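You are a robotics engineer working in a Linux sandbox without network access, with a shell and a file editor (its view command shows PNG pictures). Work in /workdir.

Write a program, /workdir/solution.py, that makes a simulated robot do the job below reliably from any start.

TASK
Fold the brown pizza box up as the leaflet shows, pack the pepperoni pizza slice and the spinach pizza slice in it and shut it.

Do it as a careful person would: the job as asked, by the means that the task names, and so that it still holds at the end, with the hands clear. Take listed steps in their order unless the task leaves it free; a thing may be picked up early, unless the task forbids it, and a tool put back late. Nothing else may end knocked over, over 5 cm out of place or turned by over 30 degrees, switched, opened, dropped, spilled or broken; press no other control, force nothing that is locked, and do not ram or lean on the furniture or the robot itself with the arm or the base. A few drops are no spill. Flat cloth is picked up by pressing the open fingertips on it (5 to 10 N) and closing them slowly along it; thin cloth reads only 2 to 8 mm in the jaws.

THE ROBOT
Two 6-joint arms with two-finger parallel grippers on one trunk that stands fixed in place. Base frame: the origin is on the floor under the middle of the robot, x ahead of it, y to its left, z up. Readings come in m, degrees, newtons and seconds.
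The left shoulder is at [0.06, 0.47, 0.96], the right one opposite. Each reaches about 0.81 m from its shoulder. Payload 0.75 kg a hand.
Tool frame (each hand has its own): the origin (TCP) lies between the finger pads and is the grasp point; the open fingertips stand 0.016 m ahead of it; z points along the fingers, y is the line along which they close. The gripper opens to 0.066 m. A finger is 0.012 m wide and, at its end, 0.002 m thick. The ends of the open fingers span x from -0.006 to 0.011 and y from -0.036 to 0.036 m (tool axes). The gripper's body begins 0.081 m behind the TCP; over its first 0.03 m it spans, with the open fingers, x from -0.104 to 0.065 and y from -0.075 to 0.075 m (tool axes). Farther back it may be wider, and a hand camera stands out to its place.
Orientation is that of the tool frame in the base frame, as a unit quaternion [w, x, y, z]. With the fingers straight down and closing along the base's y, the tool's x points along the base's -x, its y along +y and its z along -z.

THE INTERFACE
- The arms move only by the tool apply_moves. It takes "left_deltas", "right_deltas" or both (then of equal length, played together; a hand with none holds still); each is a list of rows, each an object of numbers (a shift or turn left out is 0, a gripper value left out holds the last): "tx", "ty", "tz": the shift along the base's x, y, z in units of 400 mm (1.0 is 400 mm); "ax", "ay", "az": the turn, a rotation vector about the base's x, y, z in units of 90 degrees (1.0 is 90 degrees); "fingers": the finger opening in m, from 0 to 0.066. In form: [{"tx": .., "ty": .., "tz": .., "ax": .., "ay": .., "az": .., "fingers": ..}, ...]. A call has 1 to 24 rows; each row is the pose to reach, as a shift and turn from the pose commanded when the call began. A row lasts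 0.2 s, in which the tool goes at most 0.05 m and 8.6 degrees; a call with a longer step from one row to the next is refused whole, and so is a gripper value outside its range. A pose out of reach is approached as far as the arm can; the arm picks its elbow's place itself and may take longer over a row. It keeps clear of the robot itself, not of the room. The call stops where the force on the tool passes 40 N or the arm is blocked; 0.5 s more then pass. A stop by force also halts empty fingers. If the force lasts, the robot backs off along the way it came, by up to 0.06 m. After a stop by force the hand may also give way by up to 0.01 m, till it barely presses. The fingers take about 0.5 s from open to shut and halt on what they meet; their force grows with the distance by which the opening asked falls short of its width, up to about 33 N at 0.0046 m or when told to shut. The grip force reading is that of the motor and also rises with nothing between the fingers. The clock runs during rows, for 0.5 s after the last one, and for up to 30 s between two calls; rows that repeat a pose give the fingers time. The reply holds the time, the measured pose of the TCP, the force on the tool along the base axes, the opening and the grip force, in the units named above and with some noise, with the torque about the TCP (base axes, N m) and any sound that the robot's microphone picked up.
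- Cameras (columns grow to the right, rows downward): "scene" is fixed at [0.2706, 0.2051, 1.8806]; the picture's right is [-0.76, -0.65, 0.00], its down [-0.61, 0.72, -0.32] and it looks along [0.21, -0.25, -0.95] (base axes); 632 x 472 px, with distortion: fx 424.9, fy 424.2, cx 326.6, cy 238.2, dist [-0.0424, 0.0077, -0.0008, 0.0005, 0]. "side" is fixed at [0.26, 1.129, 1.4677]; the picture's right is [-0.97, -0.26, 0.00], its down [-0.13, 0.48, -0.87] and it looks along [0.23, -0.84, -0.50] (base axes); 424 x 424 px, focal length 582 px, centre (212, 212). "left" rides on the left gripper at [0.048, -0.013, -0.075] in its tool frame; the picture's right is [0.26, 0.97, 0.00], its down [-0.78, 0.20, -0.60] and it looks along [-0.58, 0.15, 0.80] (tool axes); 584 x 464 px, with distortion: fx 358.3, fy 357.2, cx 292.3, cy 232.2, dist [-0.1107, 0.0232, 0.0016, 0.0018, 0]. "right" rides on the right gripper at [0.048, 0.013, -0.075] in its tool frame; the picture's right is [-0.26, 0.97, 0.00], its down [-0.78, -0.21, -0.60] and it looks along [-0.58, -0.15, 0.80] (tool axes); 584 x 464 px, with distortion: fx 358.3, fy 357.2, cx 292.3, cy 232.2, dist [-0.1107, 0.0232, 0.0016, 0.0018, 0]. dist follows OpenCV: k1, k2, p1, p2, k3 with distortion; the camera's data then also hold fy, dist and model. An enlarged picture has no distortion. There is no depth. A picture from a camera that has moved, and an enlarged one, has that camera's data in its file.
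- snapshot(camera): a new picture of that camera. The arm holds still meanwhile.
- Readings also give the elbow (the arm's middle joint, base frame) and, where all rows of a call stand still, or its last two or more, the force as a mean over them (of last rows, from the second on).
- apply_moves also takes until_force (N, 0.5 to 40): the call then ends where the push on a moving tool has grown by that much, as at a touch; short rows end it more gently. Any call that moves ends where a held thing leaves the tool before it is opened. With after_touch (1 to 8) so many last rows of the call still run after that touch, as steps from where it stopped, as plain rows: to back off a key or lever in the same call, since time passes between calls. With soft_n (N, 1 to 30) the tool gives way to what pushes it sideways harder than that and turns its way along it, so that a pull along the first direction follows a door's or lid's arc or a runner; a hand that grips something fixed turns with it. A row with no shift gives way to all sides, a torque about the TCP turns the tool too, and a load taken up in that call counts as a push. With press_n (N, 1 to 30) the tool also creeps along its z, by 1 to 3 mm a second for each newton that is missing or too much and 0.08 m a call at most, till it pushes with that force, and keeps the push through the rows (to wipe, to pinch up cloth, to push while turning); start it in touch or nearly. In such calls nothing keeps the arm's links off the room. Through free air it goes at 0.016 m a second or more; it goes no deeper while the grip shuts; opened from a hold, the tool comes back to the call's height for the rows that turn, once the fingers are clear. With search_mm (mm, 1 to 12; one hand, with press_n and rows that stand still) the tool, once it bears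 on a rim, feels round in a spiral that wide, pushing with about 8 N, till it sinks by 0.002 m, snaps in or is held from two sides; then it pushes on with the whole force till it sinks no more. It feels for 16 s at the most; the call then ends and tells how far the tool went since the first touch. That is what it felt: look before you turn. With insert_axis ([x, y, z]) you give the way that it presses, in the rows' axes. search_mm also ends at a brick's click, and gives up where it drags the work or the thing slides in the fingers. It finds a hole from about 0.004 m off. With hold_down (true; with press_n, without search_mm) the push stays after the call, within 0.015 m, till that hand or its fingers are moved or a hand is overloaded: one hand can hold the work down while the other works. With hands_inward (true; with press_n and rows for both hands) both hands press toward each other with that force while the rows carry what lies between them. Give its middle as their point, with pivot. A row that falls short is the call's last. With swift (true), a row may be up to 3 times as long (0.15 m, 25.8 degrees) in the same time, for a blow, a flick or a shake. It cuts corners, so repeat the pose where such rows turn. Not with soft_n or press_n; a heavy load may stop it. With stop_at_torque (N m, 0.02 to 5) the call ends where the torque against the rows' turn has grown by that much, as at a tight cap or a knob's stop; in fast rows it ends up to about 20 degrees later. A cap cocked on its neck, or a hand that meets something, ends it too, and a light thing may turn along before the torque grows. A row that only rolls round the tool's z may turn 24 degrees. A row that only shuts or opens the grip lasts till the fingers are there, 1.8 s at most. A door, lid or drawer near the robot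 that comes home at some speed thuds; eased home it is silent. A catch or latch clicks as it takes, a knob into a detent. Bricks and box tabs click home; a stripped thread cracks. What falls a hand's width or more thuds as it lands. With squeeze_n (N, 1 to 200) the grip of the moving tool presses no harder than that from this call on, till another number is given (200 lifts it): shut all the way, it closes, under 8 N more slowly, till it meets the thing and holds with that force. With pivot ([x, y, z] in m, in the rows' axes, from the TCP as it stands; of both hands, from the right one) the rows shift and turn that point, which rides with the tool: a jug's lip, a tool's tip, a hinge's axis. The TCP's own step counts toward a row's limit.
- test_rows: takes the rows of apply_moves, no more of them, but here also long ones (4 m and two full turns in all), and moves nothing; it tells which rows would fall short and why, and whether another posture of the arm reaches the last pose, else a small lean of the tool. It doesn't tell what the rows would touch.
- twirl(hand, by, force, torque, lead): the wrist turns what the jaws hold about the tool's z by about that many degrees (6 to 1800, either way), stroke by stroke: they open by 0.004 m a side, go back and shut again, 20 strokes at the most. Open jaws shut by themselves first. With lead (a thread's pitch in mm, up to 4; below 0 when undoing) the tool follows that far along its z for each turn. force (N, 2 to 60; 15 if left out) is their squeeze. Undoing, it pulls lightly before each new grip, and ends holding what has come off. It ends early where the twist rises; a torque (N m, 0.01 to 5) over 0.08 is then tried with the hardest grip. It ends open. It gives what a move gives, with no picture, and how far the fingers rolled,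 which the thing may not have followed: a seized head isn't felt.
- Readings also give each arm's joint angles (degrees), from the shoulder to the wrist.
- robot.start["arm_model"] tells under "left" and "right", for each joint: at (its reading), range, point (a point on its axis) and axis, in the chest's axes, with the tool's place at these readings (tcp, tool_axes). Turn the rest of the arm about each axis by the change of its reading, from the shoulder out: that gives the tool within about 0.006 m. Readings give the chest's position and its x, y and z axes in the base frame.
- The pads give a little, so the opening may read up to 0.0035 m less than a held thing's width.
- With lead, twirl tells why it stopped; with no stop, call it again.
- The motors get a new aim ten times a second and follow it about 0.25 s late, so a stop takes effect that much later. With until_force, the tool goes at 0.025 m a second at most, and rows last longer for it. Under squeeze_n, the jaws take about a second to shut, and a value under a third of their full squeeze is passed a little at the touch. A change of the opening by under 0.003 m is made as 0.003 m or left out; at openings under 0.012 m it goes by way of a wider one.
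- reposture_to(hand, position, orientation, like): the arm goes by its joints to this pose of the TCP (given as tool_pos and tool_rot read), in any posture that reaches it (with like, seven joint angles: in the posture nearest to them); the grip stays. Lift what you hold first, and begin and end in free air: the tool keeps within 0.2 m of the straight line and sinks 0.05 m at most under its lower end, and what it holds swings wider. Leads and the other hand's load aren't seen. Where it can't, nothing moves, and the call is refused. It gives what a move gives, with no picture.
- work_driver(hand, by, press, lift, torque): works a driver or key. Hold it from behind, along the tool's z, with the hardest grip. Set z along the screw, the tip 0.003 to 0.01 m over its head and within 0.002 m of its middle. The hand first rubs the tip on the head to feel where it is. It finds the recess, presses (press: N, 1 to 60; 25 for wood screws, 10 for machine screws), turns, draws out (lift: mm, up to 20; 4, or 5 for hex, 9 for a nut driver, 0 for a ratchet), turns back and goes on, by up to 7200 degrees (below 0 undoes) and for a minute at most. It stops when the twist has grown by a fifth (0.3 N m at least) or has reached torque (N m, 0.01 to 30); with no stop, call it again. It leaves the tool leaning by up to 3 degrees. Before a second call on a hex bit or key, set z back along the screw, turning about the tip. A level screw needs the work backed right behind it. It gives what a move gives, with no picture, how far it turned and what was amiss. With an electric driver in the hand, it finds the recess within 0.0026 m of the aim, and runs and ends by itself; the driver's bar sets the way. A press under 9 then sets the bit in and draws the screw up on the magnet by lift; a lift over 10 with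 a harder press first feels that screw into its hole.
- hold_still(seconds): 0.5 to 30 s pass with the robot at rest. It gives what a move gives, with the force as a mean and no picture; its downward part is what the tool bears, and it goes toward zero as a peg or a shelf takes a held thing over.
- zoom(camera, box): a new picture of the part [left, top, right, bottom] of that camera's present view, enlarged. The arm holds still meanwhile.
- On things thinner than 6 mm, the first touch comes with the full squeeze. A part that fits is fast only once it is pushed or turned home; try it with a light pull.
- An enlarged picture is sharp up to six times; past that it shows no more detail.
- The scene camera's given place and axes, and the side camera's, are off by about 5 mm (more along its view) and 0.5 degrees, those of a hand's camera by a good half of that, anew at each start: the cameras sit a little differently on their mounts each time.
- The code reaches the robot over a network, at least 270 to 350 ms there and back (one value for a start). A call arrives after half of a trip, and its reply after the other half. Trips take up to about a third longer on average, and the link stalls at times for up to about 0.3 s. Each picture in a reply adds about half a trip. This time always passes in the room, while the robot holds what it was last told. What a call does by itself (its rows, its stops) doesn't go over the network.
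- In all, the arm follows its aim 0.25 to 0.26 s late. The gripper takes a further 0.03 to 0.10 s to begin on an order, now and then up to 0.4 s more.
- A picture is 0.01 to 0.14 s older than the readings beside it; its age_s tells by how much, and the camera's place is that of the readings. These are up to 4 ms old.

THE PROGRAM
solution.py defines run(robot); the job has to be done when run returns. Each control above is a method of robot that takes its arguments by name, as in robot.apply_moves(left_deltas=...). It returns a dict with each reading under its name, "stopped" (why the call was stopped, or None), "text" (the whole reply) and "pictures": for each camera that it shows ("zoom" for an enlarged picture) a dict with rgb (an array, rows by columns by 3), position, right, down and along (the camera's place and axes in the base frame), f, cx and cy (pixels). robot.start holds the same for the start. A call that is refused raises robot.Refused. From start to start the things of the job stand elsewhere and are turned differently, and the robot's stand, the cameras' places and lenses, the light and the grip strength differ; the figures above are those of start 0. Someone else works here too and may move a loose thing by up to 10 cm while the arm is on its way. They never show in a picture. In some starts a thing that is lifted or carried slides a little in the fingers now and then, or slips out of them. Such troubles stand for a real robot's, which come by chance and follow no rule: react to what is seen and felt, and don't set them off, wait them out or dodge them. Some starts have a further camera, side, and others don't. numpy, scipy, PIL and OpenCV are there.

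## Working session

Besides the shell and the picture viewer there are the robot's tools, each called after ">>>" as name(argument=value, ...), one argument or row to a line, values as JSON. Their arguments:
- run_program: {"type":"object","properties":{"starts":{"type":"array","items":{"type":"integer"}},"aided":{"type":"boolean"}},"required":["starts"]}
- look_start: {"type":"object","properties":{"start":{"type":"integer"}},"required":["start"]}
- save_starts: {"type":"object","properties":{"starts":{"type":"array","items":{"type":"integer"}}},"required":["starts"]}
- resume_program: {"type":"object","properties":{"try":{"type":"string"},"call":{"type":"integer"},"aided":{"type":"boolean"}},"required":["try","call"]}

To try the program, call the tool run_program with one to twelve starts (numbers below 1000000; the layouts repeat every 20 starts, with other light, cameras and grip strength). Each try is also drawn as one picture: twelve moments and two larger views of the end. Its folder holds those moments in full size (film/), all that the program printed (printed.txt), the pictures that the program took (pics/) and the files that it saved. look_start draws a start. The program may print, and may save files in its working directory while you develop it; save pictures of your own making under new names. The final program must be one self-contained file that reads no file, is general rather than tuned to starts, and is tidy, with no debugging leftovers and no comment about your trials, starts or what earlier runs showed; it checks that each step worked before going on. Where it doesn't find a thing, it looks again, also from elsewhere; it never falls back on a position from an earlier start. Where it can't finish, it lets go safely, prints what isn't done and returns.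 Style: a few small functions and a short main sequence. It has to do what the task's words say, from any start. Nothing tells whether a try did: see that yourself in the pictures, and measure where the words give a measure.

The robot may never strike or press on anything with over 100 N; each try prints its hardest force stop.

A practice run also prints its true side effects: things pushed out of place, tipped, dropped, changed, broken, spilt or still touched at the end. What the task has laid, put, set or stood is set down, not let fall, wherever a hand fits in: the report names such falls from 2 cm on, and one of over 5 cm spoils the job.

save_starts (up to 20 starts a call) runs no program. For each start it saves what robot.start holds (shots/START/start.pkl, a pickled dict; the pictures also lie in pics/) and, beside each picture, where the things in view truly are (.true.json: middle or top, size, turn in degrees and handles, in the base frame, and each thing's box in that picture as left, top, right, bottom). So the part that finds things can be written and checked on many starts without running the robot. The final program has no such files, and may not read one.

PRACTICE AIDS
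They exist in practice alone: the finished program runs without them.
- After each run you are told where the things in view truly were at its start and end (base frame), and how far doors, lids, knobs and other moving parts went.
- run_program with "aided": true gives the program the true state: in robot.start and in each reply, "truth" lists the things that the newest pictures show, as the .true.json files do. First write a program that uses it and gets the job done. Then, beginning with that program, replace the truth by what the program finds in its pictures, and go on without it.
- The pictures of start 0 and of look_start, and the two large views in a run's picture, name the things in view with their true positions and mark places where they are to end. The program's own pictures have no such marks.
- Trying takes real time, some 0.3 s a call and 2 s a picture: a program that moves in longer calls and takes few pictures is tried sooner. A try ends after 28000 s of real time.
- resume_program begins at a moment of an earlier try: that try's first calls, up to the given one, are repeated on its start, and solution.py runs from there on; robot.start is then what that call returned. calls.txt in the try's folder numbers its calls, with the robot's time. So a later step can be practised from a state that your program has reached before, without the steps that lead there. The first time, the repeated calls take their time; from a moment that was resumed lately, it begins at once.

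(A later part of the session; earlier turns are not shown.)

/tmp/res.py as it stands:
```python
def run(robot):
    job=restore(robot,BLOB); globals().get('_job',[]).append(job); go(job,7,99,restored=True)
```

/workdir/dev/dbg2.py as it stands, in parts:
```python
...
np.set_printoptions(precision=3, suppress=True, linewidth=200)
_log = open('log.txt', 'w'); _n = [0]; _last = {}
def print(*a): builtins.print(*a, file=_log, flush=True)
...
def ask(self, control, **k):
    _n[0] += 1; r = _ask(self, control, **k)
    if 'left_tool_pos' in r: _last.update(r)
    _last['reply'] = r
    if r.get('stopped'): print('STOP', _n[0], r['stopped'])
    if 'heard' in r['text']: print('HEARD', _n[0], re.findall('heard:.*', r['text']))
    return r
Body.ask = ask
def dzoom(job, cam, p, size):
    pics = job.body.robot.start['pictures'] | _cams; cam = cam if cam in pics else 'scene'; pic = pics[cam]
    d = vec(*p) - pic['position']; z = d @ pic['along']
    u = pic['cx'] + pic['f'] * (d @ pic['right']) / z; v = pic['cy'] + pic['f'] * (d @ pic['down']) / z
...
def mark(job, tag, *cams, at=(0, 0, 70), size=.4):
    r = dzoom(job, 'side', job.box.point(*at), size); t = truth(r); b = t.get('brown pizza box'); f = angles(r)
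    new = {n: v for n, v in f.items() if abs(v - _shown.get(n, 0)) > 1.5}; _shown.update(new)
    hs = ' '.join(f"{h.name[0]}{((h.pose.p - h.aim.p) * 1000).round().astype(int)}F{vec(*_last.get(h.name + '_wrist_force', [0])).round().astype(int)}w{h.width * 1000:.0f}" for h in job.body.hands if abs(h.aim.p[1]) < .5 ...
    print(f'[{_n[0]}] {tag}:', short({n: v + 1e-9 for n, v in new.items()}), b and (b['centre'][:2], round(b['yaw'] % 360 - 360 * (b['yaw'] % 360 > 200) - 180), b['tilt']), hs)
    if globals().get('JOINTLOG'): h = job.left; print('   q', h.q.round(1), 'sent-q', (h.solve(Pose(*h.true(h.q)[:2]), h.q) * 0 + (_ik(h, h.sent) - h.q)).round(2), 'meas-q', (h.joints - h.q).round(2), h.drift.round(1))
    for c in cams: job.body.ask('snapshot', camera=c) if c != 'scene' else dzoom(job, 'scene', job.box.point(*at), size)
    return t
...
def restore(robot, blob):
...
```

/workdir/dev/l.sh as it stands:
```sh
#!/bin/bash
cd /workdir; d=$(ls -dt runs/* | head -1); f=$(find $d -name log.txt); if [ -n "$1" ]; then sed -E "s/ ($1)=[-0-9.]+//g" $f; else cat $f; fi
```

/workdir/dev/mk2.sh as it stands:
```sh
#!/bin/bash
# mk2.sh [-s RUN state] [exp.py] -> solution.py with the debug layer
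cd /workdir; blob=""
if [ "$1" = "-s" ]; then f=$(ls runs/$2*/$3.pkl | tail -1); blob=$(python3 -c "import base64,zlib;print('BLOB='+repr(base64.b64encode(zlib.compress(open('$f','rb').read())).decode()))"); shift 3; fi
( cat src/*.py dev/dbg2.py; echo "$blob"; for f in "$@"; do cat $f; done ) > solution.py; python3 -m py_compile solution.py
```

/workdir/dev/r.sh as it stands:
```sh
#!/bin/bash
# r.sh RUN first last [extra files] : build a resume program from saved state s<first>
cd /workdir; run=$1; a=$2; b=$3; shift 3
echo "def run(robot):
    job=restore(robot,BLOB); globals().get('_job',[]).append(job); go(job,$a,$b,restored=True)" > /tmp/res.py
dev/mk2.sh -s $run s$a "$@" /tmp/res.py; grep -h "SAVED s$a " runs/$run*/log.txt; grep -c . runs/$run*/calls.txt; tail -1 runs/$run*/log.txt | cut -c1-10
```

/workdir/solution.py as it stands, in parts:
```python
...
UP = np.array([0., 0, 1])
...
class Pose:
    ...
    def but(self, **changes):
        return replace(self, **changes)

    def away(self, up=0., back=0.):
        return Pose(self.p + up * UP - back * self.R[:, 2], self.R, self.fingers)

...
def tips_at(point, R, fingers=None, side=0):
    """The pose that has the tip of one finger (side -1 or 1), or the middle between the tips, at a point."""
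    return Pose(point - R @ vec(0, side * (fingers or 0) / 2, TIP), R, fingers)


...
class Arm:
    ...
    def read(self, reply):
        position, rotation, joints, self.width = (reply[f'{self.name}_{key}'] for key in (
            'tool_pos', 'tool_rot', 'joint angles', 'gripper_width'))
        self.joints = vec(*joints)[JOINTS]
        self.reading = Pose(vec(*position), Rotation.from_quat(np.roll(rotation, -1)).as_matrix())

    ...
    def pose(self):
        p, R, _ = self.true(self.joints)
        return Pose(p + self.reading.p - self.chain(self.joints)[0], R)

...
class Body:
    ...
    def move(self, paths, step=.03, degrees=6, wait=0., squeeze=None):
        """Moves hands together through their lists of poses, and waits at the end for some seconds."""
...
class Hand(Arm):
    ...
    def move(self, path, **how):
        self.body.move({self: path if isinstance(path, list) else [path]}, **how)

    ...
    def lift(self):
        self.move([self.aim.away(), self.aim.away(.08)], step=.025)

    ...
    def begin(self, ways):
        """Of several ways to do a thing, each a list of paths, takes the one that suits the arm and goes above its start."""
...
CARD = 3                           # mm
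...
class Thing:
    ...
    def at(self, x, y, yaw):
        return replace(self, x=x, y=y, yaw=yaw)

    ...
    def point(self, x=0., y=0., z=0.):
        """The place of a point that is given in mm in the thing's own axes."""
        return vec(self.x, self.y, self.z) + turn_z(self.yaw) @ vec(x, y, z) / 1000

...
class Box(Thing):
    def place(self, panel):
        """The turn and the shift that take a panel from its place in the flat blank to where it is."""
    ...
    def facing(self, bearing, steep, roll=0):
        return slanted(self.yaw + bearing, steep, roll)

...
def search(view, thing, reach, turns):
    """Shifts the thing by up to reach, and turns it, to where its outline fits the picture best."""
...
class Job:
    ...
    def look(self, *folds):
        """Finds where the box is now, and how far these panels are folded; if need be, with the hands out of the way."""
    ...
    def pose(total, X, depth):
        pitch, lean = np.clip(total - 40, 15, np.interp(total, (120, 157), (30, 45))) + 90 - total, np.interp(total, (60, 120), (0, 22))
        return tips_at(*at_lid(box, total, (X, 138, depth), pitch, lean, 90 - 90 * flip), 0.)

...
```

>>> run_program(
  starts=[0,1,2,3],
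  aided=true,
)

```text
start 0: the program ran to its end; ended at 245 s after 129 calls; force stops 0; side effects: none; picture: runs/068_start0/film.png
truly, at the start (base frame, m): brown pizza box middle [0.493, 0.231, 0.741], turned 177.0 degrees; pepperoni pizza slice middle [0.587, -0.312, 0.763], turned -53.0 degrees; brown pizza box inside top [0.493, 0.229, 0.743], turned 177.0 degrees; spinach pizza slice middle [0.699, -0.235, 0.763], turned -60.0 degrees; brown pizza box right back ear middle [0.371, 0.118, 0.741], turned to 0.0 degrees (shut 90.0, open 0.0); brown pizza box right lid wing middle [0.373, -0.002, 0.741], turned to 0.0 degrees (shut 90.0, open 0.0); brown pizza box right side middle [0.378, 0.238, 0.741], turned to 0.0 degrees (shut 90.0, open 0.0); brown pizza box back wall middle [0.486, 0.11, 0.741], turned to -0.0 degrees (shut 90.0, open 0.0); brown pizza box lid middle [0.479, -0.005, 0.741], turned to 0.0 degrees (shut 90.0, open 0.0); brown pizza box right front ear middle [0.385, 0.36, 0.741], turned to -0.0 degrees (shut 90.0, open 0.0); brown pizza box lid flap middle [0.472, -0.116, 0.741], turned to 0.0 degrees (shut 90.0, open 0.0)
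truly, at the end (base frame, m): brown pizza box middle [0.448, 0.241, 0.742], turned -179.0 degrees; pepperoni pizza slice middle [0.587, -0.312, 0.763], turned -53.0 degrees; brown pizza box inside top [0.448, 0.239, 0.743], turned -179.0 degrees; spinach pizza slice middle [0.699, -0.235, 0.763], turned -60.0 degrees; brown pizza box right side middle [0.341, 0.24, 0.76], turned to 50.6 degrees (shut 90.0, open 0.0); brown pizza box right back ear middle [0.343, 0.119, 0.76], turned to 0.2 degrees (shut 90.0, open 0.0); brown pizza box right front ear middle [0.34, 0.362, 0.76], turned to 0.0 degrees (shut 90.0, open 0.0); brown pizza box back wall middle [0.449, 0.12, 0.742], turned to -0.2 degrees (shut 90.0, open 0.0); brown pizza box front wall middle [0.447, 0.362, 0.742], turned to 0.2 degrees (shut 90.0, open 0.0); brown pizza box wall top middle [0.446, 0.389, 0.742], turned to 0.0 degrees (shut 90.0, open 0.0); brown pizza box right lid wing middle [0.345, 0.0, 0.742], turned to 0.1 degrees (shut 90.0, open 0.0); brown pizza box inner wall middle [0.446, 0.416, 0.742], turned to 0.0 degrees (shut 90.0, open 0.0); brown pizza box left side middle [0.564, 0.242, 0.742], turned to 1.2 degrees (shut 90.0, open 0.0); brown pizza box lid middle [0.451, 0.004, 0.741], turned to 0.2 degrees (shut 90.0, open 0.0); brown pizza box left back ear middle [0.565, 0.122, 0.742], turned to 0.3 degrees (shut 90.0, open 0.0); brown pizza box left front ear middle [0.562, 0.364, 0.742], turned to 0.2 degrees (shut 90.0, open 0.0)
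truly, parts that move: brown pizza box right back ear turns from 90 (shut) to 0 (open) degrees: 0 at the start, 0 to 0.2 on the way, 0.2 at the end; brown pizza box right lid wing turns from 90 (shut) to 0 (open) degrees: 0 at the start, 0 to 0.1 on the way, 0.1 at the end; brown pizza box right side turns from 90 (shut) to 0 (open) degrees: 0 at the start, 0 to 91.1 on the way, 50.6 at the end; brown pizza box back wall turns from 90 (shut) to 0 (open) degrees: -0 at the start, -0.5 to 0.4 on the way, -0.2 at the end; brown pizza box lid turns from 90 (shut) to 0 (open) degrees: 0 at the start, -0.2 to 0.2 on the way, 0.2 at the end; brown pizza box right front ear turns from 90 (shut) to 0 (open) degrees: -0 at the start, -0 to -0 on the way, 0 at the end; brown pizza box lid flap turns from 90 (shut) to 0 (open) degrees: 0 at the start, 0 to 0 on the way, 0 at the end; brown pizza box inner wall turns from 90 (shut) to 0 (open) degrees: 0 at the start, 0 to 0 on the way, 0 at the end

start 1: the program ran to its end; ended at 213 s after 116 calls; force stops 0; side effects: none; picture: runs/068_start1/film.png
truly, at the start (base frame, m): brown pizza box middle [0.552, 0.247, 0.741], turned 168.0 degrees; pepperoni pizza slice middle [0.433, -0.236, 0.763], turned -91.0 degrees; brown pizza box inside top [0.552, 0.246, 0.743], turned 168.0 degrees; spinach pizza slice middle [0.568, -0.247, 0.763], turned -98.0 degrees; brown pizza box lid flap middle [0.481, -0.092, 0.741], turned to 0.0 degrees (shut 90.0, open 0.0); brown pizza box right lid wing middle [0.399, 0.035, 0.741], turned to 0.0 degrees (shut 90.0, open 0.0); serving board middle [0.501, -0.242, 0.746], turned -94.0 degrees; brown pizza box right side middle [0.439, 0.271, 0.741], turned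 to 0.0 degrees (shut 90.0, open 0.0); brown pizza box right back ear middle [0.414, 0.154, 0.741], turned to 0.0 degrees (shut 90.0, open 0.0); brown pizza box lid middle [0.504, 0.016, 0.741], turned to 0.0 degrees (shut 90.0, open 0.0); brown pizza box right front ear middle [0.464, 0.391, 0.741], turned to -0.0 degrees (shut 90.0, open 0.0); brown pizza box back wall middle [0.527, 0.129, 0.741], turned to -0.0 degrees (shut 90.0, open 0.0); brown pizza box left lid wing middle [0.606, -0.009, 0.741], turned to 0.0 degrees (shut 90.0, open 0.0); brown pizza box front wall middle [0.577, 0.366, 0.741], turned to -0.0 degrees (shut 90.0, open 0.0); brown pizza box wall top middle [0.583, 0.392, 0.741], turned to -0.0 degrees (shut 90.0, open 0.0); brown pizza box inner wall middle [0.588, 0.419, 0.741], turned to 0.0 degrees (shut 90.0, open 0.0)
truly, at the end (base frame, m): brown pizza box middle [0.448, 0.238, 0.741], turned 178.0 degrees; pepperoni pizza slice middle [0.433, -0.236, 0.763], turned -91.0 degrees; brown pizza box inside top [0.448, 0.236, 0.743], turned 178.0 degrees; spinach pizza slice middle [0.568, -0.247, 0.763], turned -98.0 degrees; brown pizza box right side middle [0.332, 0.243, 0.742], turned to 0.1 degrees (shut 90.0, open 0.0); brown pizza box back wall middle [0.443, 0.117, 0.742], turned to 0.0 degrees (shut 90.0, open 0.0); brown pizza box front wall middle [0.453, 0.358, 0.742], turned to 0.0 degrees (shut 90.0, open 0.0); brown pizza box left side middle [0.563, 0.233, 0.742], turned to 0.1 degrees (shut 90.0, open 0.0); brown pizza box wall top middle [0.454, 0.386, 0.742], turned to -0.0 degrees (shut 90.0, open 0.0); brown pizza box right back ear middle [0.327, 0.123, 0.742], turned to 0.2 degrees (shut 90.0, open 0.0); brown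 pizza box right front ear middle [0.338, 0.365, 0.742], turned to 0.0 degrees (shut 90.0, open 0.0); brown pizza box left back ear middle [0.558, 0.113, 0.742], turned to 0.2 degrees (shut 90.0, open 0.0); brown pizza box left front ear middle [0.568, 0.355, 0.742], turned to 0.0 degrees (shut 90.0, open 0.0); brown pizza box inner wall middle [0.455, 0.413, 0.742], turned to -0.0 degrees (shut 90.0, open 0.0); brown pizza box lid middle [0.438, 0.002, 0.742], turned to -0.0 degrees (shut 90.0, open 0.0); brown pizza box right lid wing middle [0.332, 0.003, 0.742], turned to 0.1 degrees (shut 90.0, open 0.0)
truly, parts that move: brown pizza box lid flap turns from 90 (shut) to 0 (open) degrees: 0 at the start, 0 to 0 on the way, 0 at the end; brown pizza box right lid wing turns from 90 (shut) to 0 (open) degrees: 0 at the start, 0 to 0.1 on the way, 0.1 at the end; brown pizza box right side turns from 90 (shut) to 0 (open) degrees: 0 at the start, 0 to 0.1 on the way, 0.1 at the end; brown pizza box right back ear turns from 90 (shut) to 0 (open) degrees: 0 at the start, 0 to 0.2 on the way, 0.2 at the end; brown pizza box lid turns from 90 (shut) to 0 (open) degrees: 0 at the start, 0 to 0 on the way, -0 at the end; brown pizza box right front ear turns from 90 (shut) to 0 (open) degrees: -0 at the start, -0 to -0 on the way, 0 at the end; brown pizza box back wall turns from 90 (shut) to 0 (open) degrees: -0 at the start, -0 to -0 on the way, 0 at the end; brown pizza box left lid wing turns from 90 (shut) to 0 (open) degrees: 0 at the start, 0 to 0 on the way, 0 at the end

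start 2: the program ran to its end; ended at 224 s after 115 calls; force stops 0; side effects: none; picture: runs/068_start2/film.png
truly, at the start (base frame, m): brown pizza box middle [0.478, 0.195, 0.741], turned -177.0 degrees; pepperoni pizza slice middle [0.517, -0.273, 0.763], turned -104.0 degrees; brown pizza box inside top [0.478, 0.193, 0.743], turned -177.0 degrees; spinach pizza slice middle [0.647, -0.313, 0.763], turned -111.0 degrees; brown pizza box right side middle [0.363, 0.188, 0.741], turned to 0.0 degrees (shut 90.0, open 0.0); brown pizza box right back ear middle [0.37, 0.068, 0.741], turned to 0.0 degrees (shut 90.0, open 0.0); brown pizza box back wall middle [0.485, 0.074, 0.741], turned to -0.0 degrees (shut 90.0, open 0.0); brown pizza box right front ear middle [0.356, 0.311, 0.741], turned to -0.0 degrees (shut 90.0, open 0.0); brown pizza box front wall middle [0.471, 0.316, 0.741], turned to -0.0 degrees (shut 90.0, open 0.0); brown pizza box lid flap middle [0.498, -0.152, 0.741], turned to 0.0 degrees (shut 90.0, open 0.0); brown pizza box wall top middle [0.47, 0.343, 0.741], turned to -0.0 degrees (shut 90.0, open 0.0); brown pizza box right lid wing middle [0.387, -0.05, 0.741], turned to 0.0 degrees (shut 90.0, open 0.0); brown pizza box left side middle [0.594, 0.202, 0.741], turned to 0.0 degrees (shut 90.0, open 0.0); brown pizza box inner wall middle [0.468, 0.37, 0.741], turned to 0.0 degrees (shut 90.0, open 0.0); brown pizza box left back ear middle [0.601, 0.082, 0.741], turned to 0.0 degrees (shut 90.0, open 0.0); brown pizza box lid middle [0.492, -0.041, 0.741], turned to 0.0 degrees (shut 90.0, open 0.0)
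truly, at the end (base frame, m): brown pizza box middle [0.444, 0.234, 0.741], turned -175.0 degrees; pepperoni pizza slice middle [0.517, -0.273, 0.763], turned -104.0 degrees; brown pizza box inside top [0.444, 0.233, 0.743], turned -175.0 degrees; spinach pizza slice middle [0.647, -0.313, 0.763], turned -111.0 degrees; brown pizza box right side middle [0.329, 0.225, 0.742], turned to 0.1 degrees (shut 90.0, open 0.0); brown pizza box left side middle [0.559, 0.243, 0.742], turned to 0.1 degrees (shut 90.0, open 0.0); brown pizza box front wall middle [0.434, 0.355, 0.742], turned to 0.0 degrees (shut 90.0, open 0.0); brown pizza box back wall middle [0.453, 0.114, 0.741], turned to -0.0 degrees (shut 90.0, open 0.0); brown pizza box wall top middle [0.432, 0.382, 0.742], turned to 0.0 degrees (shut 90.0, open 0.0); brown pizza box right front ear middle [0.319, 0.347, 0.742], turned to 0.0 degrees (shut 90.0, open 0.0); brown pizza box right back ear middle [0.338, 0.105, 0.742], turned to 0.2 degrees (shut 90.0, open 0.0); brown pizza box left front ear middle [0.549, 0.365, 0.742], turned to 0.0 degrees (shut 90.0, open 0.0); brown pizza box left back ear middle [0.569, 0.124, 0.742], turned to 0.2 degrees (shut 90.0, open 0.0); brown pizza box inner wall middle [0.43, 0.409, 0.742], turned to -0.0 degrees (shut 90.0, open 0.0); brown pizza box lid middle [0.463, -0.001, 0.741], turned to 0.0 degrees (shut 90.0, open 0.0); brown pizza box right lid wing middle [0.357, -0.013, 0.742], turned to 0.0 degrees (shut 90.0, open 0.0)
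truly, parts that move: brown pizza box right side turns from 90 (shut) to 0 (open) degrees: 0 at the start, 0 to 0.1 on the way, 0.1 at the end; brown pizza box right back ear turns from 90 (shut) to 0 (open) degrees: 0 at the start, 0 to 0.2 on the way, 0.2 at the end; brown pizza box back wall turns from 90 (shut) to 0 (open) degrees: -0 at the start, -0 to -0 on the way, -0 at the end; brown pizza box right front ear turns from 90 (shut) to 0 (open) degrees: -0 at the start, -0 to -0 on the way, 0 at the end; brown pizza box front wall turns from 90 (shut) to 0 (open) degrees: -0 at the start, -0 to -0 on the way, 0 at the end; brown pizza box lid flap turns from 90 (shut) to 0 (open) degrees: 0 at the start, 0 to 0 on the way, 0 at the end; brown pizza box wall top turns from 90 (shut) to 0 (open) degrees: -0 at the start, -0 to -0 on the way, 0 at the end; brown pizza box right lid wing turns from 90 (shut) to 0 (open) degrees: 0 at the start, 0 to 0 on the way, 0 at the end

start 3: the program ran to its end; ended at 213 s after 116 calls; force stops 0; side effects: none; picture: runs/068_start3/film.png
truly, at the start (base frame, m): brown pizza box middle [0.549, 0.26, 0.741], turned 167.0 degrees; pepperoni pizza slice middle [0.574, -0.25, 0.763], turned -71.0 degrees; brown pizza box inside top [0.548, 0.259, 0.743], turned 167.0 degrees; spinach pizza slice middle [0.705, -0.212, 0.763], turned -78.0 degrees; brown pizza box right side middle [0.436, 0.287, 0.741], turned to 0.0 degrees (shut 90.0, open 0.0); brown pizza box right back ear middle [0.409, 0.17, 0.741], turned to 0.0 degrees (shut 90.0, open 0.0); brown pizza box right front ear middle [0.465, 0.406, 0.741], turned to -0.0 degrees (shut 90.0, open 0.0); brown pizza box back wall middle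 [0.521, 0.143, 0.741], turned to -0.0 degrees (shut 90.0, open 0.0); brown pizza box right lid wing middle [0.391, 0.052, 0.741], turned to 0.0 degrees (shut 90.0, open 0.0); brown pizza box front wall middle [0.577, 0.378, 0.741], turned to -0.0 degrees (shut 90.0, open 0.0); brown pizza box wall top middle [0.583, 0.404, 0.741], turned to -0.0 degrees (shut 90.0, open 0.0); brown pizza box lid middle [0.494, 0.03, 0.741], turned to 0.0 degrees (shut 90.0, open 0.0); brown pizza box inner wall middle [0.589, 0.431, 0.741], turned to 0.0 degrees (shut 90.0, open 0.0); brown pizza box left side middle [0.661, 0.234, 0.741], turned to 0.0 degrees (shut 90.0, open 0.0); brown pizza box left back ear middle [0.633, 0.117, 0.741], turned to 0.0 degrees (shut 90.0, open 0.0); brown pizza box left front ear middle [0.689, 0.353, 0.741], turned to -0.0 degrees (shut 90.0, open 0.0)
truly, at the end (base frame, m): brown pizza box middle [0.442, 0.237, 0.741], turned 176.0 degrees; pepperoni pizza slice middle [0.574, -0.25, 0.763], turned -71.0 degrees; brown pizza box inside top [0.442, 0.235, 0.743], turned 176.0 degrees; spinach pizza slice middle [0.705, -0.212, 0.763], turned -78.0 degrees; brown pizza box right side middle [0.327, 0.244, 0.742], turned to 0.2 degrees (shut 90.0, open 0.0); brown pizza box back wall middle [0.435, 0.116, 0.741], turned to 0.0 degrees (shut 90.0, open 0.0); brown pizza box left side middle [0.558, 0.23, 0.742], turned to 0.2 degrees (shut 90.0, open 0.0); brown pizza box front wall middle [0.45, 0.358, 0.742], turned to 0.0 degrees (shut 90.0, open 0.0); brown pizza box wall top middle [0.452, 0.385, 0.742], turned to 0.0 degrees (shut 90.0, open 0.0); brown pizza box right back ear middle [0.319, 0.124, 0.742], turned to 0.3 degrees (shut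 90.0, open 0.0); brown pizza box right front ear middle [0.335, 0.367, 0.742], turned to 0.0 degrees (shut 90.0, open 0.0); brown pizza box left back ear middle [0.55, 0.11, 0.742], turned to 0.2 degrees (shut 90.0, open 0.0); brown pizza box left front ear middle [0.565, 0.352, 0.742], turned to 0.1 degrees (shut 90.0, open 0.0); brown pizza box inner wall middle [0.453, 0.412, 0.742], turned to -0.0 degrees (shut 90.0, open 0.0); brown pizza box lid middle [0.427, 0.001, 0.741], turned to -0.0 degrees (shut 90.0, open 0.0); brown pizza box right lid wing middle [0.321, 0.005, 0.742], turned to 0.1 degrees (shut 90.0, open 0.0)
truly, parts that move: brown pizza box right side turns from 90 (shut) to 0 (open) degrees: 0 at the start, 0 to 0.2 on the way, 0.2 at the end; brown pizza box right back ear turns from 90 (shut) to 0 (open) degrees: 0 at the start, 0 to 0.3 on the way, 0.3 at the end; brown pizza box right front ear turns from 90 (shut) to 0 (open) degrees: -0 at the start, -0 to -0 on the way, 0 at the end; brown pizza box back wall turns from 90 (shut) to 0 (open) degrees: -0 at the start, -0 to -0 on the way, 0 at the end; brown pizza box right lid wing turns from 90 (shut) to 0 (open) degrees: 0 at the start, 0 to 0.1 on the way, 0.1 at the end; brown pizza box front wall turns from 90 (shut) to 0 (open) degrees: -0 at the start, -0 to -0 on the way, 0 at the end; brown pizza box wall top turns from 90 (shut) to 0 (open) degrees: -0 at the start, -0 to -0 on the way, 0 at the end; brown pizza box lid turns from 90 (shut) to 0 (open) degrees: 0 at the start, 0 to 0 on the way, -0 at the end
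```

```bash
cd /workdir; cat > dev/L.sh <<'E'
#!/bin/bash
# L.sh RUN [grep -v pattern] : logs of all starts of a run
cd /workdir; for d in runs/$1*; do echo "#### $d"; grep -v -E "SAVED|${2:-zzzz}" $d/log.txt | cut -c1-${3:-200}; done
E
chmod +x dev/L.sh; dev/L.sh 068
```

```text
#### runs/068_start0
[4]   look (0.493,0.237,-3) 0.97 d=[0.2 6. ] -0.4 
[6]   look (0.493,0.237,-3) 0.98 d=[0.2 6. ] -0.4 
[43]   confirm (0.493,0.237,-3) 0.98 d=[0.2 6. ] -0.4 
[44] left [ 1.   0.2 -0.5 -3.4 -0.9  3.2 -4.3  1.6 -0.7  0.2  0.2 -2.9  3.   0.9  0.3 -0.1 -0.1] [0.88 0.95 0.9  0.73 0.93 0.96 0.93 0.93 0.94 0.93]:  ([0.493, 0.231], -3, 0) 
[45]   look (0.493,0.237,-3) 0.98 d=[0.2 6. ] -0.4 
[82]   confirm (0.493,0.237,-3) 0.98 d=[0.2 6. ] -0.4 
[83] right [-0.7 -0.1  0.4  2.4  0.7 -0.2  5.1  3.9  1.4  0.4  0.1 -3.  -2.2  6.  -0.2 -0.  -0. ] [0.9  0.94 0.97 0.98 0.98 0.95 0.96 0.92 0.98 0.98]:  ([0.493, 0.231], -3, 0) 
edge 0.35000000000000014
== 0 fold_side right
[84]   look (0.493,0.234,-3) 0.98 d=[-0.2  3.3] -0.4 
[87]   confirm (0.493,0.234,-3) 0.98 d=[-0.2  3.1] -0.4 
[91]   look (0.461,0.239,-1) 0.98 d=[0.3 2.9] 0.4 
[95]   confirm (0.461,0.239,-1) 0.98 d=[0.4 3.1] 0.4 
[99]   look (0.448,0.239,0) 0.97 d=[0.4 3.2] 0.2 
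[103]   confirm (0.448,0.239,0) 0.98 d=[0.4 3.2] 0.2 
[107]   look (0.443,0.238,1) 0.98 d=[0.5 3.2] -0.4 
[111]   confirm (0.443,0.238,1) 0.97 d=[0.6 3.1] -0.4 
[115] scooped: rs=39 ([0.439, 0.235], 1, 2) l[0 0 1]F[ 1 -2 -6]w2
[123] bent: rs=67 ([0.446, 0.24], 1, 0) l[-47  -2  19]F[-1  1  1]w2
[127]   look (0.448,0.244,1) 0.98 d=[0.2 3.3] -0.3 right side=53/51
FAILED the right side has not stayed folded
[128] failed: rs=51 ([0.448, 0.241], 1, 0) l[-2 -4  3]F[ 5 -6 -6]w40
#### runs/068_start1
[4]   look (0.559,0.250,-12) 0.86 d=[6.8 3.3] 0.2 
[6]   look (0.559,0.250,-12) 0.97 d=[7.  3.3] 0.2 
[42]   confirm (0.559,0.250,-12) 0.97 d=[6.9 3.3] 0.2 
[43] left [ 0.4  0.6 -0.2 -1.7 -0.9 -1.2  2.8 -1.  -0.6  0.  -0.3 -2.6 -3.5  2.4 -0.  -0.1  0.1] [0.91 0.96 0.9  0.95 0.96 0.92 0.95 0.95 0.95 0.97]:  ([0.552, 0.247], -12, 0) 
[44]   look (0.559,0.250,-12) 0.97 d=[6.9 3.3] 0.2 
[82]   confirm (0.559,0.250,-12) 0.98 d=[6.9 3.3] 0.2 
[83] right [-0.1  0.1  0.7  0.9  1.2 -2.9 15.6  1.3 -0.2  0.2 -0.3 -0.3  1.1  1.2 -0.1  0.3 -0.1] [0.97 0.95 0.98 0.95 0.95 0.98 0.97 0.98 0.98 0.94]:  ([0.552, 0.247], -12, 0) 
edge 0.35200000000000015
== 0 fold_side right
[84]   look (0.550,0.250,-12) 0.98 d=[-2.3  3.2] 0.2 
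[87]   confirm (0.550,0.250,-12) 0.98 d=[-2.2  3.1] 0.2 
[91]   look (0.488,0.246,-6) 0.98 d=[-1.7  2.5] -0.1 
[95]   confirm (0.488,0.246,-6) 0.97 d=[-1.8  2.7] -0.2 
[99]   look (0.464,0.243,-4) 0.97 d=[-1.8  2. ] 0.1 
[103]   confirm (0.464,0.243,-4) 0.96 d=[-1.7  2.2] 0.0 
[107]   look (0.452,0.241,-3) 0.98 d=[-1.5  2.2] 0.3 
[111]   confirm (0.452,0.241,-3) 0.97 d=[-1.5  2.4] 0.3 
FAILED the box does not slide to its place
[115] failed:  ([0.448, 0.238], -2, 0) l[0 0 2]F[ 0  0 -7]w60
#### runs/068_start2
[4]   look (0.476,0.202,4) 0.87 d=[-1.9  6.8] 0.5 
[6]   look (0.476,0.202,3) 0.98 d=[-2.   6.8] 0.5 
[42]   confirm (0.476,0.202,3) 0.98 d=[-2.   6.8] 0.5 
[43] left [ 1.4  0.3  0.  -4.9 -0.5  2.6 -3.5  2.1 -1.6 -0.  -0.3 -3.3 -1.1 -1.5  0.3 -0.1 -0. ] [0.87 0.95 0.94 0.97 0.96 0.97 0.96 0.95 0.94 0.97]:  ([0.478, 0.195], 3, 0) 
[44]   look (0.476,0.202,3) 0.98 d=[-2.   6.8] 0.5 
[81]   confirm (0.476,0.202,3) 0.98 d=[-2.   6.8] 0.5 
[82] right [ 1.   0.4  0.3 -2.2 -0.4  0.1  2.   6.4 -0.5  0.3 -0.2 -1.2  1.3 -0.1 -0.1  0.  -0. ] [0.95 0.92 0.97 0.98 0.95 0.98 0.98 0.97 0.96 0.92]:  ([0.478, 0.195], 3, 0) 
edge 0.35100000000000015
== 0 fold_side right
[83]   look (0.477,0.198,3) 0.98 d=[-1.2  2.5] 0.5 
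[86]   confirm (0.477,0.197,3) 0.98 d=[-1.2  2.3] 0.5 
[90]   look (0.454,0.229,5) 0.98 d=[-1.5  1.9] -0.2 
[94]   confirm (0.454,0.229,5) 0.98 d=[-1.4  1.9] -0.2 
[98]   look (0.444,0.236,5) 0.98 d=[-2.1  1.7] -0.2 
[102]   confirm (0.444,0.236,5) 0.98 d=[-1.9  1.7] -0.3 
[106]   look (0.442,0.236,5) 0.98 d=[-1.6  2.4] -0.4 
[110]   confirm (0.442,0.236,5) 0.98 d=[-1.5  2.4] -0.4 
FAILED the box does not slide to its place
[114] failed:  ([0.444, 0.234], 5, 0) l[ 2  0 -1]F[ 0  1 -7]w60
#### runs/068_start3
[4]   look (0.546,0.247,-13) 0.97 d=[ -3.1 -12.5] -0.3 
[6]   look (0.546,0.248,-13) 0.98 d=[ -3.1 -12.4] -0.4 
[43]   confirm (0.546,0.248,-13) 0.99 d=[ -3.1 -12.4] -0.4 
[44] left [  0.5   0.4  -0.1  -1.7   0.8  -0.9  -0.1 -15.9  -0.4   0.1  -0.2   1.2  -0.8  -3.7   0.2   0.3   0. ] [0.89 0.95 0.88 0.96 0.92 0.9  0.93 0.96 0.9  0.97]:  ([0.549, 0.26], -13, 0) 
[45]   look (0.546,0.248,-13) 0.99 d=[ -3.1 -12.4] -0.4 
[82]   confirm (0.546,0.248,-13) 0.98 d=[ -3.1 -12.4] -0.4 
[83] right [ -0.9   0.3   0.2   3.4   0.6   2.5   0.5 -16.2  -0.4   0.5  -0.3  -1.3  -0.6  -3.5  -0.1   0.2   0.1] [0.95 0.96 0.96 0.97 0.98 0.98 0.96 0.98 0.98 0.98]:  ([0.549, 0.26], -13, 0) 
edge 0.34700000000000014
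== 0 fold_side right
[84]   look (0.546,0.264,-13) 0.99 d=[-3.2  3.6] -0.4 
[87]   confirm (0.546,0.264,-13) 0.98 d=[-3.3  3.5] -0.3 
[91]   look (0.481,0.250,-8) 0.97 d=[-2.1  3.8] 0.2 
[95]   confirm (0.481,0.250,-8) 0.97 d=[-2.2  3.8] 0.2 
[99]   look (0.455,0.245,-5) 0.98 d=[-2.3  3.9] 0.3 
[103]   confirm (0.455,0.245,-5) 0.98 d=[-2.2  3.9] 0.2 
[107]   look (0.444,0.242,-4) 0.98 d=[-1.8  4. ] 0.0 
[111]   confirm (0.444,0.242,-4) 0.98 d=[-1.7  3.9] 0.0 
FAILED the box does not slide to its place
[115] failed:  ([0.442, 0.237], -4, 0) l[ 1 -1  1]F[ 0 -1 -6]w60
```

```bash
cd /workdir && sed -n 108,128p runs/068_start0/calls.txt | cut -c1-330; ls runs/068_start0; sed -n 1,30p runs/063*/log.txt | cut -c1-150
```

```text
108 204.0 s apply_moves
109 205.6 s reposture_to
110 207.3 s apply_moves
111 207.6 s zoom
112 210.7 s apply_moves
113 213.6 s apply_moves
114 215.8 s apply_moves
115 216.1 s zoom
116 222.0 s apply_moves
117 224.2 s apply_moves
118 226.6 s apply_moves
119 228.4 s apply_moves
120 230.9 s apply_moves
121 232.7 s apply_moves
122 236.8 s apply_moves
123 237.1 s zoom
124 238.5 s apply_moves
125 240.2 s apply_moves
126 241.8 s apply_moves
127 242.1 s zoom
128 244.5 s zoom
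calls.txt
film
film.png
log.txt
looks.pkl
pics
printed.txt
s0.pkl
solution.py
[4]   look (0.468,0.222,1) 0.79 d=[  1.8 -12.8] 0.0 
[6]   look (0.468,0.222,1) 0.98 d=[  1.8 -12.7] 0.1 
[42]   confirm (0.468,0.222,1) 0.98 d=[  1.8 -12.7] 0.0 
[43] left [ 0.7  0.1 -0.3 -0.6 -0.9 -0.9  0.1 -9.8  0.8 -0.2  0.5 -0.4  2.4 -0.1  0.1  0.1 -0. ] [0.94 0.87 0.97 0.97 0.96 0.96 0.94 0.95 0.94 0.94]: 
[44]   look (0.468,0.222,1) 0.97 d=[  1.8 -12.7] 0.1 
[82]   confirm (0.468,0.222,1) 0.98 d=[  1.8 -12.7] 0.1 
[83] right [ 0.2  0.3  0.4 -2.4  0.3  0.7 -1.7 -5.5  2.5 -0.1 -0.3  3.  -0.2  3.  -0.   0.3  0. ] [0.94 0.91 0.96 0.92 0.91 0.94 0.98 0.97 0.96 0.94]:
edge 0.35100000000000015
SAVED s0 at call 83
== 0 fold_side right
[84]   look (0.469,0.230,1) 0.98 d=[ 2.6 -5.1] 0.1 
[87]   confirm (0.469,0.230,1) 0.97 d=[ 2.6 -5.2] 0.0 
[91]   look (0.452,0.237,2) 0.97 d=[ 2.7 -4.4] -0.8 
[95]   confirm (0.452,0.237,2) 0.97 d=[ 2.7 -4.4] -0.8 
[99]   look (0.443,0.239,3) 0.98 d=[ 3.3 -5. ] -0.4 
[103]   confirm (0.443,0.239,3) 0.96 d=[ 3.3 -5. ] -0.4 
[107] scooped: rs=39 ([0.446, 0.244], 3, 0) l[0 0 2]F[ 2 -4 -5]w3
[115] bent: rbe=-14 rfe=-14 rs=143 ([0.441, 0.241], 3, 0) l[1 1 3]F[-6  3  8]w2
[119]   look (0.446,0.234,2) 0.94 d=[ 2.8 -4.7] -0.6 right side=83/80
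SAVED s1 at call 119
== 1 fold_side left
[120]   look (0.446,0.234,2) 0.93 d=[ 2.9 -4.6] -0.6 
[124]   confirm (0.446,0.234,2) 0.96 d=[ 2.8 -4.6] -0.7 
[131]   look (0.441,0.191,-181) 0.97 d=[ 2.6 -6.2] -0.2 
[135]   confirm (0.441,0.191,-181) 0.94 d=[ 2.7 -6.2] -0.2 
[139] scooped: ls=41 rbe=-5 rfe=-5 rs=83 ([0.441, 0.197], -181, 0) l[ 0 -1  2]F[ 2 -4 -4]w2
[147] bent: lbe=-17 lfe=-17 ls=142 ([0.438, 0.197], -181, 0) l[1 0 3]F[-8  4  9]w2
[151]   look (0.444,0.190,-181) 0.90 d=[ 2.9 -6. ] -0.1 left side=82/80
SAVED s2 at call 151
== 2 fold_ear left front
```

View /workdir/runs/068_start0/film.png

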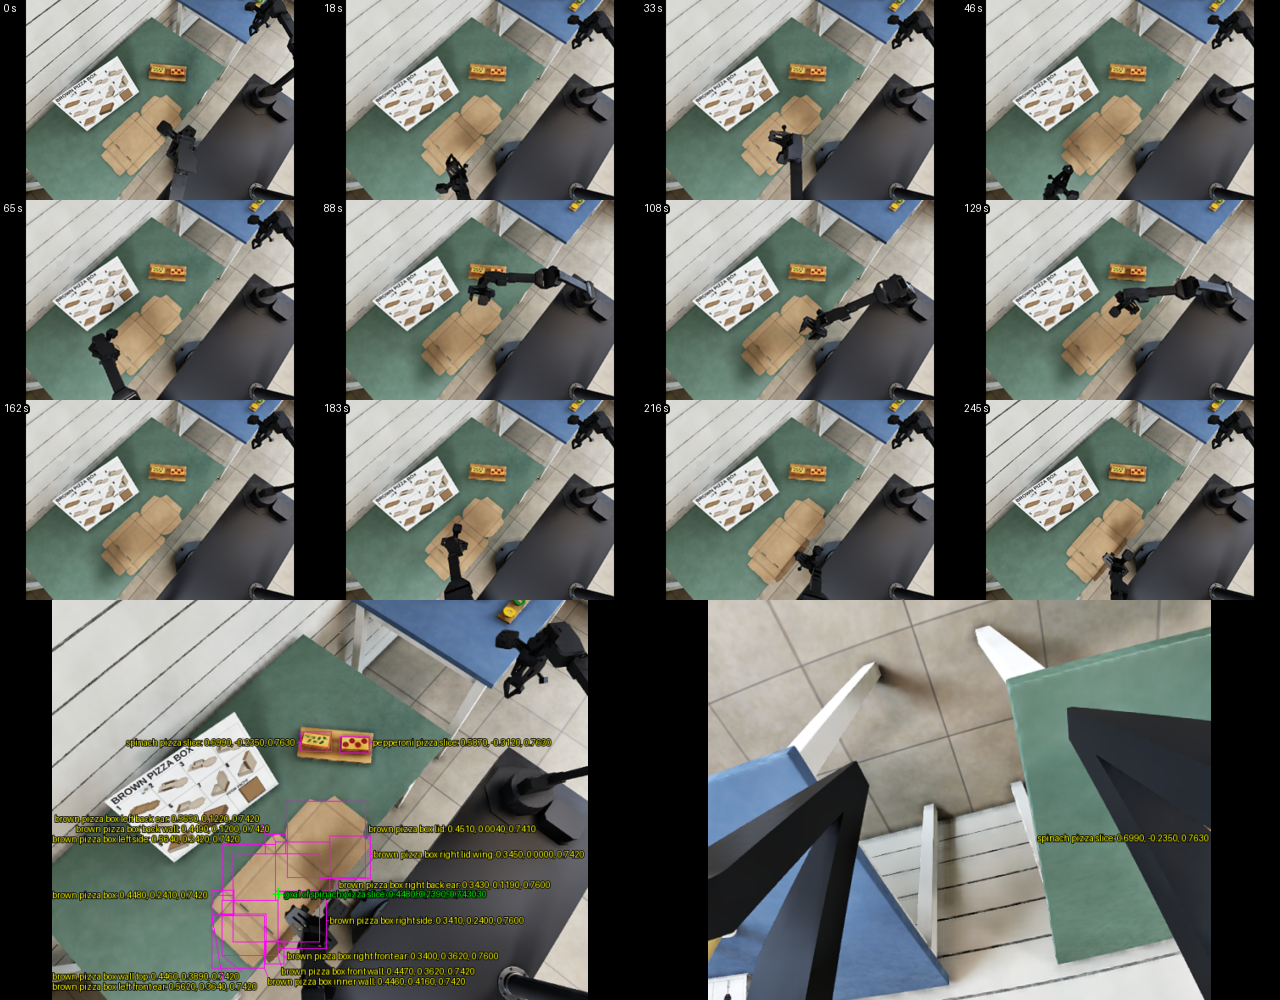

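```bash
cd /workdir && python3 - <<'E'
s=open('dev/dbg2.py').read()
s=s.replace("""    if 'heard' in r['text']: print('HEARD', _n[0], re.findall('heard:.*', r['text']))
""","""    if 'heard' in r['text']: print('HEARD', _n[0], re.findall('heard:.*', r['text']))
    if control in ('apply_moves', 'reposture_to'):
        odd = [l for l in r['text'].splitlines() if l.strip() and not re.match(r'(t:|left_|right_|chest|truth|heard|stopped)', l)]
        odd = [l[:260] for l in odd if re.sub(r'[-0-9.]+', '', l)[:60] not in _plain]
        if odd: print('TEXT', _n[0], odd); _plain.update(re.sub(r'[-0-9.]+', '', l)[:60] for l in odd if not re.search('short|meet|reach|limit', l))
""").replace("_log = open(","_plain = set(); _log = open(")
open('dev/dbg2.py','w').write(s)
E
dev/r.sh 068_start0 0 0
cat > /tmp/e40.py <<'E'
def drag2(job, to, force, step, steep, bearing=-60, opening=.06):
    box, hand, push = job.box, job.left, -force * UP
    def way(steep, roll):
        down, *on = [tips_at(place.point(0, 0, CARD), place.facing(bearing, steep, roll), opening) for place in (box, to)]
        return [down.away(.07), down.away(.015)], [down, down.but(push=push)], [pose.but(push=push) for pose in on]
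    above, down, along = hand.begin([way(steep, roll) for roll in (0, 180)])
    hand.move(above); hand.move(down, step=.008)
    hand.move(along, step=step, degrees=3, wait=.4); mark(job, 'dragged')
    hand.lift(); a = job.box; b = job.look()
    print('force', force, 'step', step, 'steep', steep, 'share', [round((u - v) / (w - v + 1e-9), 2) for u, v, w in ((b.x, a.x, to.x), (b.y, a.y, to.y), (b.yaw, a.yaw, to.yaw))])
def run(robot):
    job=restore(robot,BLOB); job.look()
    A, B = job.box.at(.48, .24, -4), job.box.at(.55, .22, -12)
    for force, step, steep in ((3, .012, 90), (7, .03, 90), (10, .012, 90), (7, .004, 90), (7, .012, 70)):
        for to in A, B: drag2(job, to, force, step, steep)
E
cp solution.py /tmp/sol_a.py
```

```text
SAVED s0 at call 83
129
[128] fail
```

>>> resume_program(
  try="068_start0",
  call=83,
  aided=true,
)

```text
start 0: the program ran to its end; ended at 255 s after 48 calls; force stops 0; side effects: none; picture: runs/069_start0/film.png
truly, at the start (base frame, m): brown pizza box middle [0.493, 0.231, 0.741], turned 177.0 degrees; pepperoni pizza slice middle [0.587, -0.312, 0.763], turned -53.0 degrees; brown pizza box inside top [0.493, 0.229, 0.743], turned 177.0 degrees; spinach pizza slice middle [0.699, -0.235, 0.763], turned -60.0 degrees; brown pizza box right back ear middle [0.371, 0.118, 0.741], turned to 0.0 degrees (shut 90.0, open 0.0); brown pizza box right lid wing middle [0.373, -0.002, 0.741], turned to 0.0 degrees (shut 90.0, open 0.0); brown pizza box right side middle [0.378, 0.238, 0.741], turned to 0.0 degrees (shut 90.0, open 0.0); brown pizza box back wall middle [0.486, 0.11, 0.741], turned to -0.0 degrees (shut 90.0, open 0.0); brown pizza box lid middle [0.479, -0.005, 0.741], turned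 to 0.0 degrees (shut 90.0, open 0.0); brown pizza box right front ear middle [0.385, 0.36, 0.741], turned to -0.0 degrees (shut 90.0, open 0.0); brown pizza box lid flap middle [0.472, -0.116, 0.741], turned to 0.0 degrees (shut 90.0, open 0.0)
truly, at the end (base frame, m): brown pizza box middle [0.443, 0.234, 0.742], turned -179.0 degrees; pepperoni pizza slice middle [0.587, -0.312, 0.763], turned -53.0 degrees; brown pizza box inside top [0.443, 0.232, 0.743], turned -179.0 degrees; spinach pizza slice middle [0.699, -0.235, 0.763], turned -60.0 degrees; brown pizza box right front ear middle [0.344, 0.355, 0.765], turned to -1.1 degrees (shut 90.0, open 0.0); brown pizza box inner wall middle [0.44, 0.409, 0.742], turned to 0.0 degrees (shut 90.0, open 0.0); brown pizza box wall top middle [0.44, 0.382, 0.742], turned to 0.0 degrees (shut 90.0, open 0.0); brown pizza box front wall middle [0.441, 0.355, 0.742], turned to 0.1 degrees (shut 90.0, open 0.0)
truly, parts that move: brown pizza box right back ear turns from 90 (shut) to 0 (open) degrees: 0 at the start, -13.8 to 0.2 on the way, -1.2 at the end; brown pizza box right lid wing turns from 90 (shut) to 0 (open) degrees: 0 at the start, 0 to 0 on the way, 0 at the end; brown pizza box right side turns from 90 (shut) to 0 (open) degrees: 0 at the start, 0 to 141.2 on the way, 79.7 at the end; brown pizza box back wall turns from 90 (shut) to 0 (open) degrees: -0 at the start, -0.3 to 0.1 on the way, -0.1 at the end; brown pizza box lid turns from 90 (shut) to 0 (open) degrees: 0 at the start, -0.1 to 0.2 on the way, 0.1 at the end; brown pizza box right front ear turns from 90 (shut) to 0 (open) degrees: -0 at the start, -13.8 to -0 on the way, -1.1 at the end; brown pizza box lid flap turns from 90 (shut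) to 0 (open) degrees: 0 at the start, 0 to 0 on the way, 0 at the end; brown pizza box inner wall turns from 90 (shut) to 0 (open) degrees: 0 at the start, 0 to 0 on the way, 0 at the end
```

```bash
cd /workdir && dev/l.sh | cut -c1-400 | grep -v -E 'look|confirm'; dev/mk2.sh -s 068_start1 s0 /tmp/e40.py
```

```text
SAVED s0 at call 0
== 0 fold_side right
TEXT 3 ["left joints allow a turn about the tool's z of: [130.0, -210.0]"]
[32] scooped: rs=41 ([0.444, 0.235], 1, 0) l[0 1 1]F[ 0 -3 -5]w2
[40] bent: rbe=-14 rfe=-14 rs=141 ([0.443, 0.234], 1, 0) l[0 0 3]F[-11   6   8]w3
[47] end:  ([0.443, 0.234], 1, 0) 
```

>>> resume_program(
  try="068_start1",
  call=83,
  aided=true,
)

```text
start 1: the program crashed; ended at 202 s after 29 calls; force stops 1, the hardest at 40 N; side effects: pizza box is still touched; picture: runs/070_start1/film.png
truly, at the start (base frame, m): brown pizza box middle [0.552, 0.247, 0.741], turned 168.0 degrees; pepperoni pizza slice middle [0.433, -0.236, 0.763], turned -91.0 degrees; brown pizza box inside top [0.552, 0.246, 0.743], turned 168.0 degrees; spinach pizza slice middle [0.568, -0.247, 0.763], turned -98.0 degrees; brown pizza box lid flap middle [0.481, -0.092, 0.741], turned to 0.0 degrees (shut 90.0, open 0.0); brown pizza box right lid wing middle [0.399, 0.035, 0.741], turned to 0.0 degrees (shut 90.0, open 0.0); serving board middle [0.501, -0.242, 0.746], turned -94.0 degrees; brown pizza box right side middle [0.439, 0.271, 0.741], turned to 0.0 degrees (shut 90.0, open 0.0); brown pizza box right back ear middle [0.414, 0.154, 0.741], turned to 0.0 degrees (shut 90.0, open 0.0); brown pizza box lid middle [0.504, 0.016, 0.741], turned to 0.0 degrees (shut 90.0, open 0.0); brown pizza box right front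 ear middle [0.464, 0.391, 0.741], turned to -0.0 degrees (shut 90.0, open 0.0); brown pizza box back wall middle [0.527, 0.129, 0.741], turned to -0.0 degrees (shut 90.0, open 0.0); brown pizza box left lid wing middle [0.606, -0.009, 0.741], turned to 0.0 degrees (shut 90.0, open 0.0); brown pizza box front wall middle [0.577, 0.366, 0.741], turned to -0.0 degrees (shut 90.0, open 0.0); brown pizza box wall top middle [0.583, 0.392, 0.741], turned to -0.0 degrees (shut 90.0, open 0.0); brown pizza box inner wall middle [0.588, 0.419, 0.741], turned to 0.0 degrees (shut 90.0, open 0.0)
truly, at the end (base frame, m): brown pizza box middle [0.512, 0.236, 0.741], turned 173.0 degrees; pepperoni pizza slice middle [0.433, -0.236, 0.763], turned -91.0 degrees; brown pizza box inside top [0.511, 0.235, 0.743], turned 173.0 degrees; spinach pizza slice middle [0.568, -0.247, 0.763], turned -98.0 degrees; brown pizza box right side middle [0.397, 0.251, 0.742], turned to 0.2 degrees (shut 90.0, open 0.0); brown pizza box left side middle [0.626, 0.221, 0.742], turned to 0.3 degrees (shut 90.0, open 0.0); brown pizza box front wall middle [0.527, 0.356, 0.742], turned to 0.1 degrees (shut 90.0, open 0.0); brown pizza box back wall middle [0.496, 0.116, 0.741], turned to 0.0 degrees (shut 90.0, open 0.0); brown pizza box wall top middle [0.531, 0.383, 0.742], turned to 0.0 degrees (shut 90.0, open 0.0); brown pizza box right front ear middle [0.413, 0.373, 0.742], turned to 0.2 degrees (shut 90.0, open 0.0); brown pizza box left front ear middle [0.642, 0.343, 0.742], turned to 0.2 degrees (shut 90.0, open 0.0); brown pizza box right back ear middle [0.382, 0.132, 0.742], turned to 0.4 degrees (shut 90.0, open 0.0); brown pizza box left back ear middle [0.611, 0.102, 0.742],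 turned to 0.2 degrees (shut 90.0, open 0.0); brown pizza box inner wall middle [0.534, 0.41, 0.742], turned to 0.0 degrees (shut 90.0, open 0.0); brown pizza box lid middle [0.481, 0.002, 0.741], turned to -0.0 degrees (shut 90.0, open 0.0); brown pizza box right lid wing middle [0.376, 0.012, 0.742], turned to 0.1 degrees (shut 90.0, open 0.0)
truly, parts that move: brown pizza box lid flap turns from 90 (shut) to 0 (open) degrees: 0 at the start, 0 to 0 on the way, 0 at the end; brown pizza box right lid wing turns from 90 (shut) to 0 (open) degrees: 0 at the start, 0 to 0.1 on the way, 0.1 at the end; brown pizza box right side turns from 90 (shut) to 0 (open) degrees: 0 at the start, 0 to 0.2 on the way, 0.2 at the end; brown pizza box right back ear turns from 90 (shut) to 0 (open) degrees: 0 at the start, 0 to 0.4 on the way, 0.4 at the end; brown pizza box lid turns from 90 (shut) to 0 (open) degrees: 0 at the start, 0 to 0 on the way, -0 at the end; brown pizza box right front ear turns from 90 (shut) to 0 (open) degrees: -0 at the start, -0 to 0.2 on the way, 0.2 at the end; brown pizza box back wall turns from 90 (shut) to 0 (open) degrees: -0 at the start, -0 to -0 on the way, 0 at the end; brown pizza box left lid wing turns from 90 (shut) to 0 (open) degrees: 0 at the start, 0 to 0 on the way, 0 at the end
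Traceback (most recent call last):
  File "solution.py", line 1276, in run
    for to in A, B: drag2(job, to, force, step, steep)
                    ~~~~~^^^^^^^^^^^^^^^^^^^^^^^^^^^^^
  File "solution.py", line 1269, in drag2
    hand.move(along, step=step, degrees=3, wait=.4); mark(job, 'dragged')
    ~~~~~~~~~^^^^^^^^^^^^^^^^^^^^^^^^^^^^^^^^^^^^^^
  File "solution.py", line 275, in move
    self.body.move({self: path if isinstance(path, list) else [path]}, **how)
    ~~~~~~~~~~~~~~^^^^^^^^^^^^^^^^^^^^^^^^^^^^^^^^^^^^^^^^^^^^^^^^^^^^^^^^^^^
  File "solution.py", line 233, in move
    self.play(rows + rows[-1:] * round(wait / .2), {'squeeze_n': squeeze} if squeeze else {})
    ~~~~~~~~~^^^^^^^^^^^^^^^^^^^^^^^^^^^^^^^^^^^^^^^^^^^^^^^^^^^^^^^^^^^^^^^^^^^^^^^^^^^^^^^^
  File "solution.py", line 262, in play
    raise Failed(f'a move was stopped: {stop}')
<run_path>.Failed: a move was stopped: stopped in row 3 (left hand): the force on the tool passed its limit at 40 N (the readings are from after the stop); the commanded pose is now the measured one
```

```bash
cd /workdir && dev/l.sh | cut -c1-300 | grep -v -E 'look|confirm|TEXT'
```

```text
[6] dragged:  ([0.533, 0.248], -10, 0) l[ 0  2 -2]F[12 -6 -3]w60
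force 3 step 0.012 steep 90 share [np.float64(0.27), np.float64(0.0), np.float64(0.28)]
[14] dragged:  ([0.545, 0.235], -11, 0) l[ 1  6 -2]F[-14   8   5]w60
force 3 step 0.012 steep 90 share [np.float64(0.61), np.float64(0.42), np.float64(0.56)]
[22] dragged:  ([0.502, 0.24], -7, 0) l[ 1  5 -2]F[12 -5  0]w60
force 7 step 0.03 steep 90 share [np.float64(0.68), np.float64(2.23), np.float64(0.61)]
STOP 29 stopped in row 3 (left hand): the force on the tool passed its limit at 40 N (the readings are from after the stop); the commanded pose is now the measured one
```

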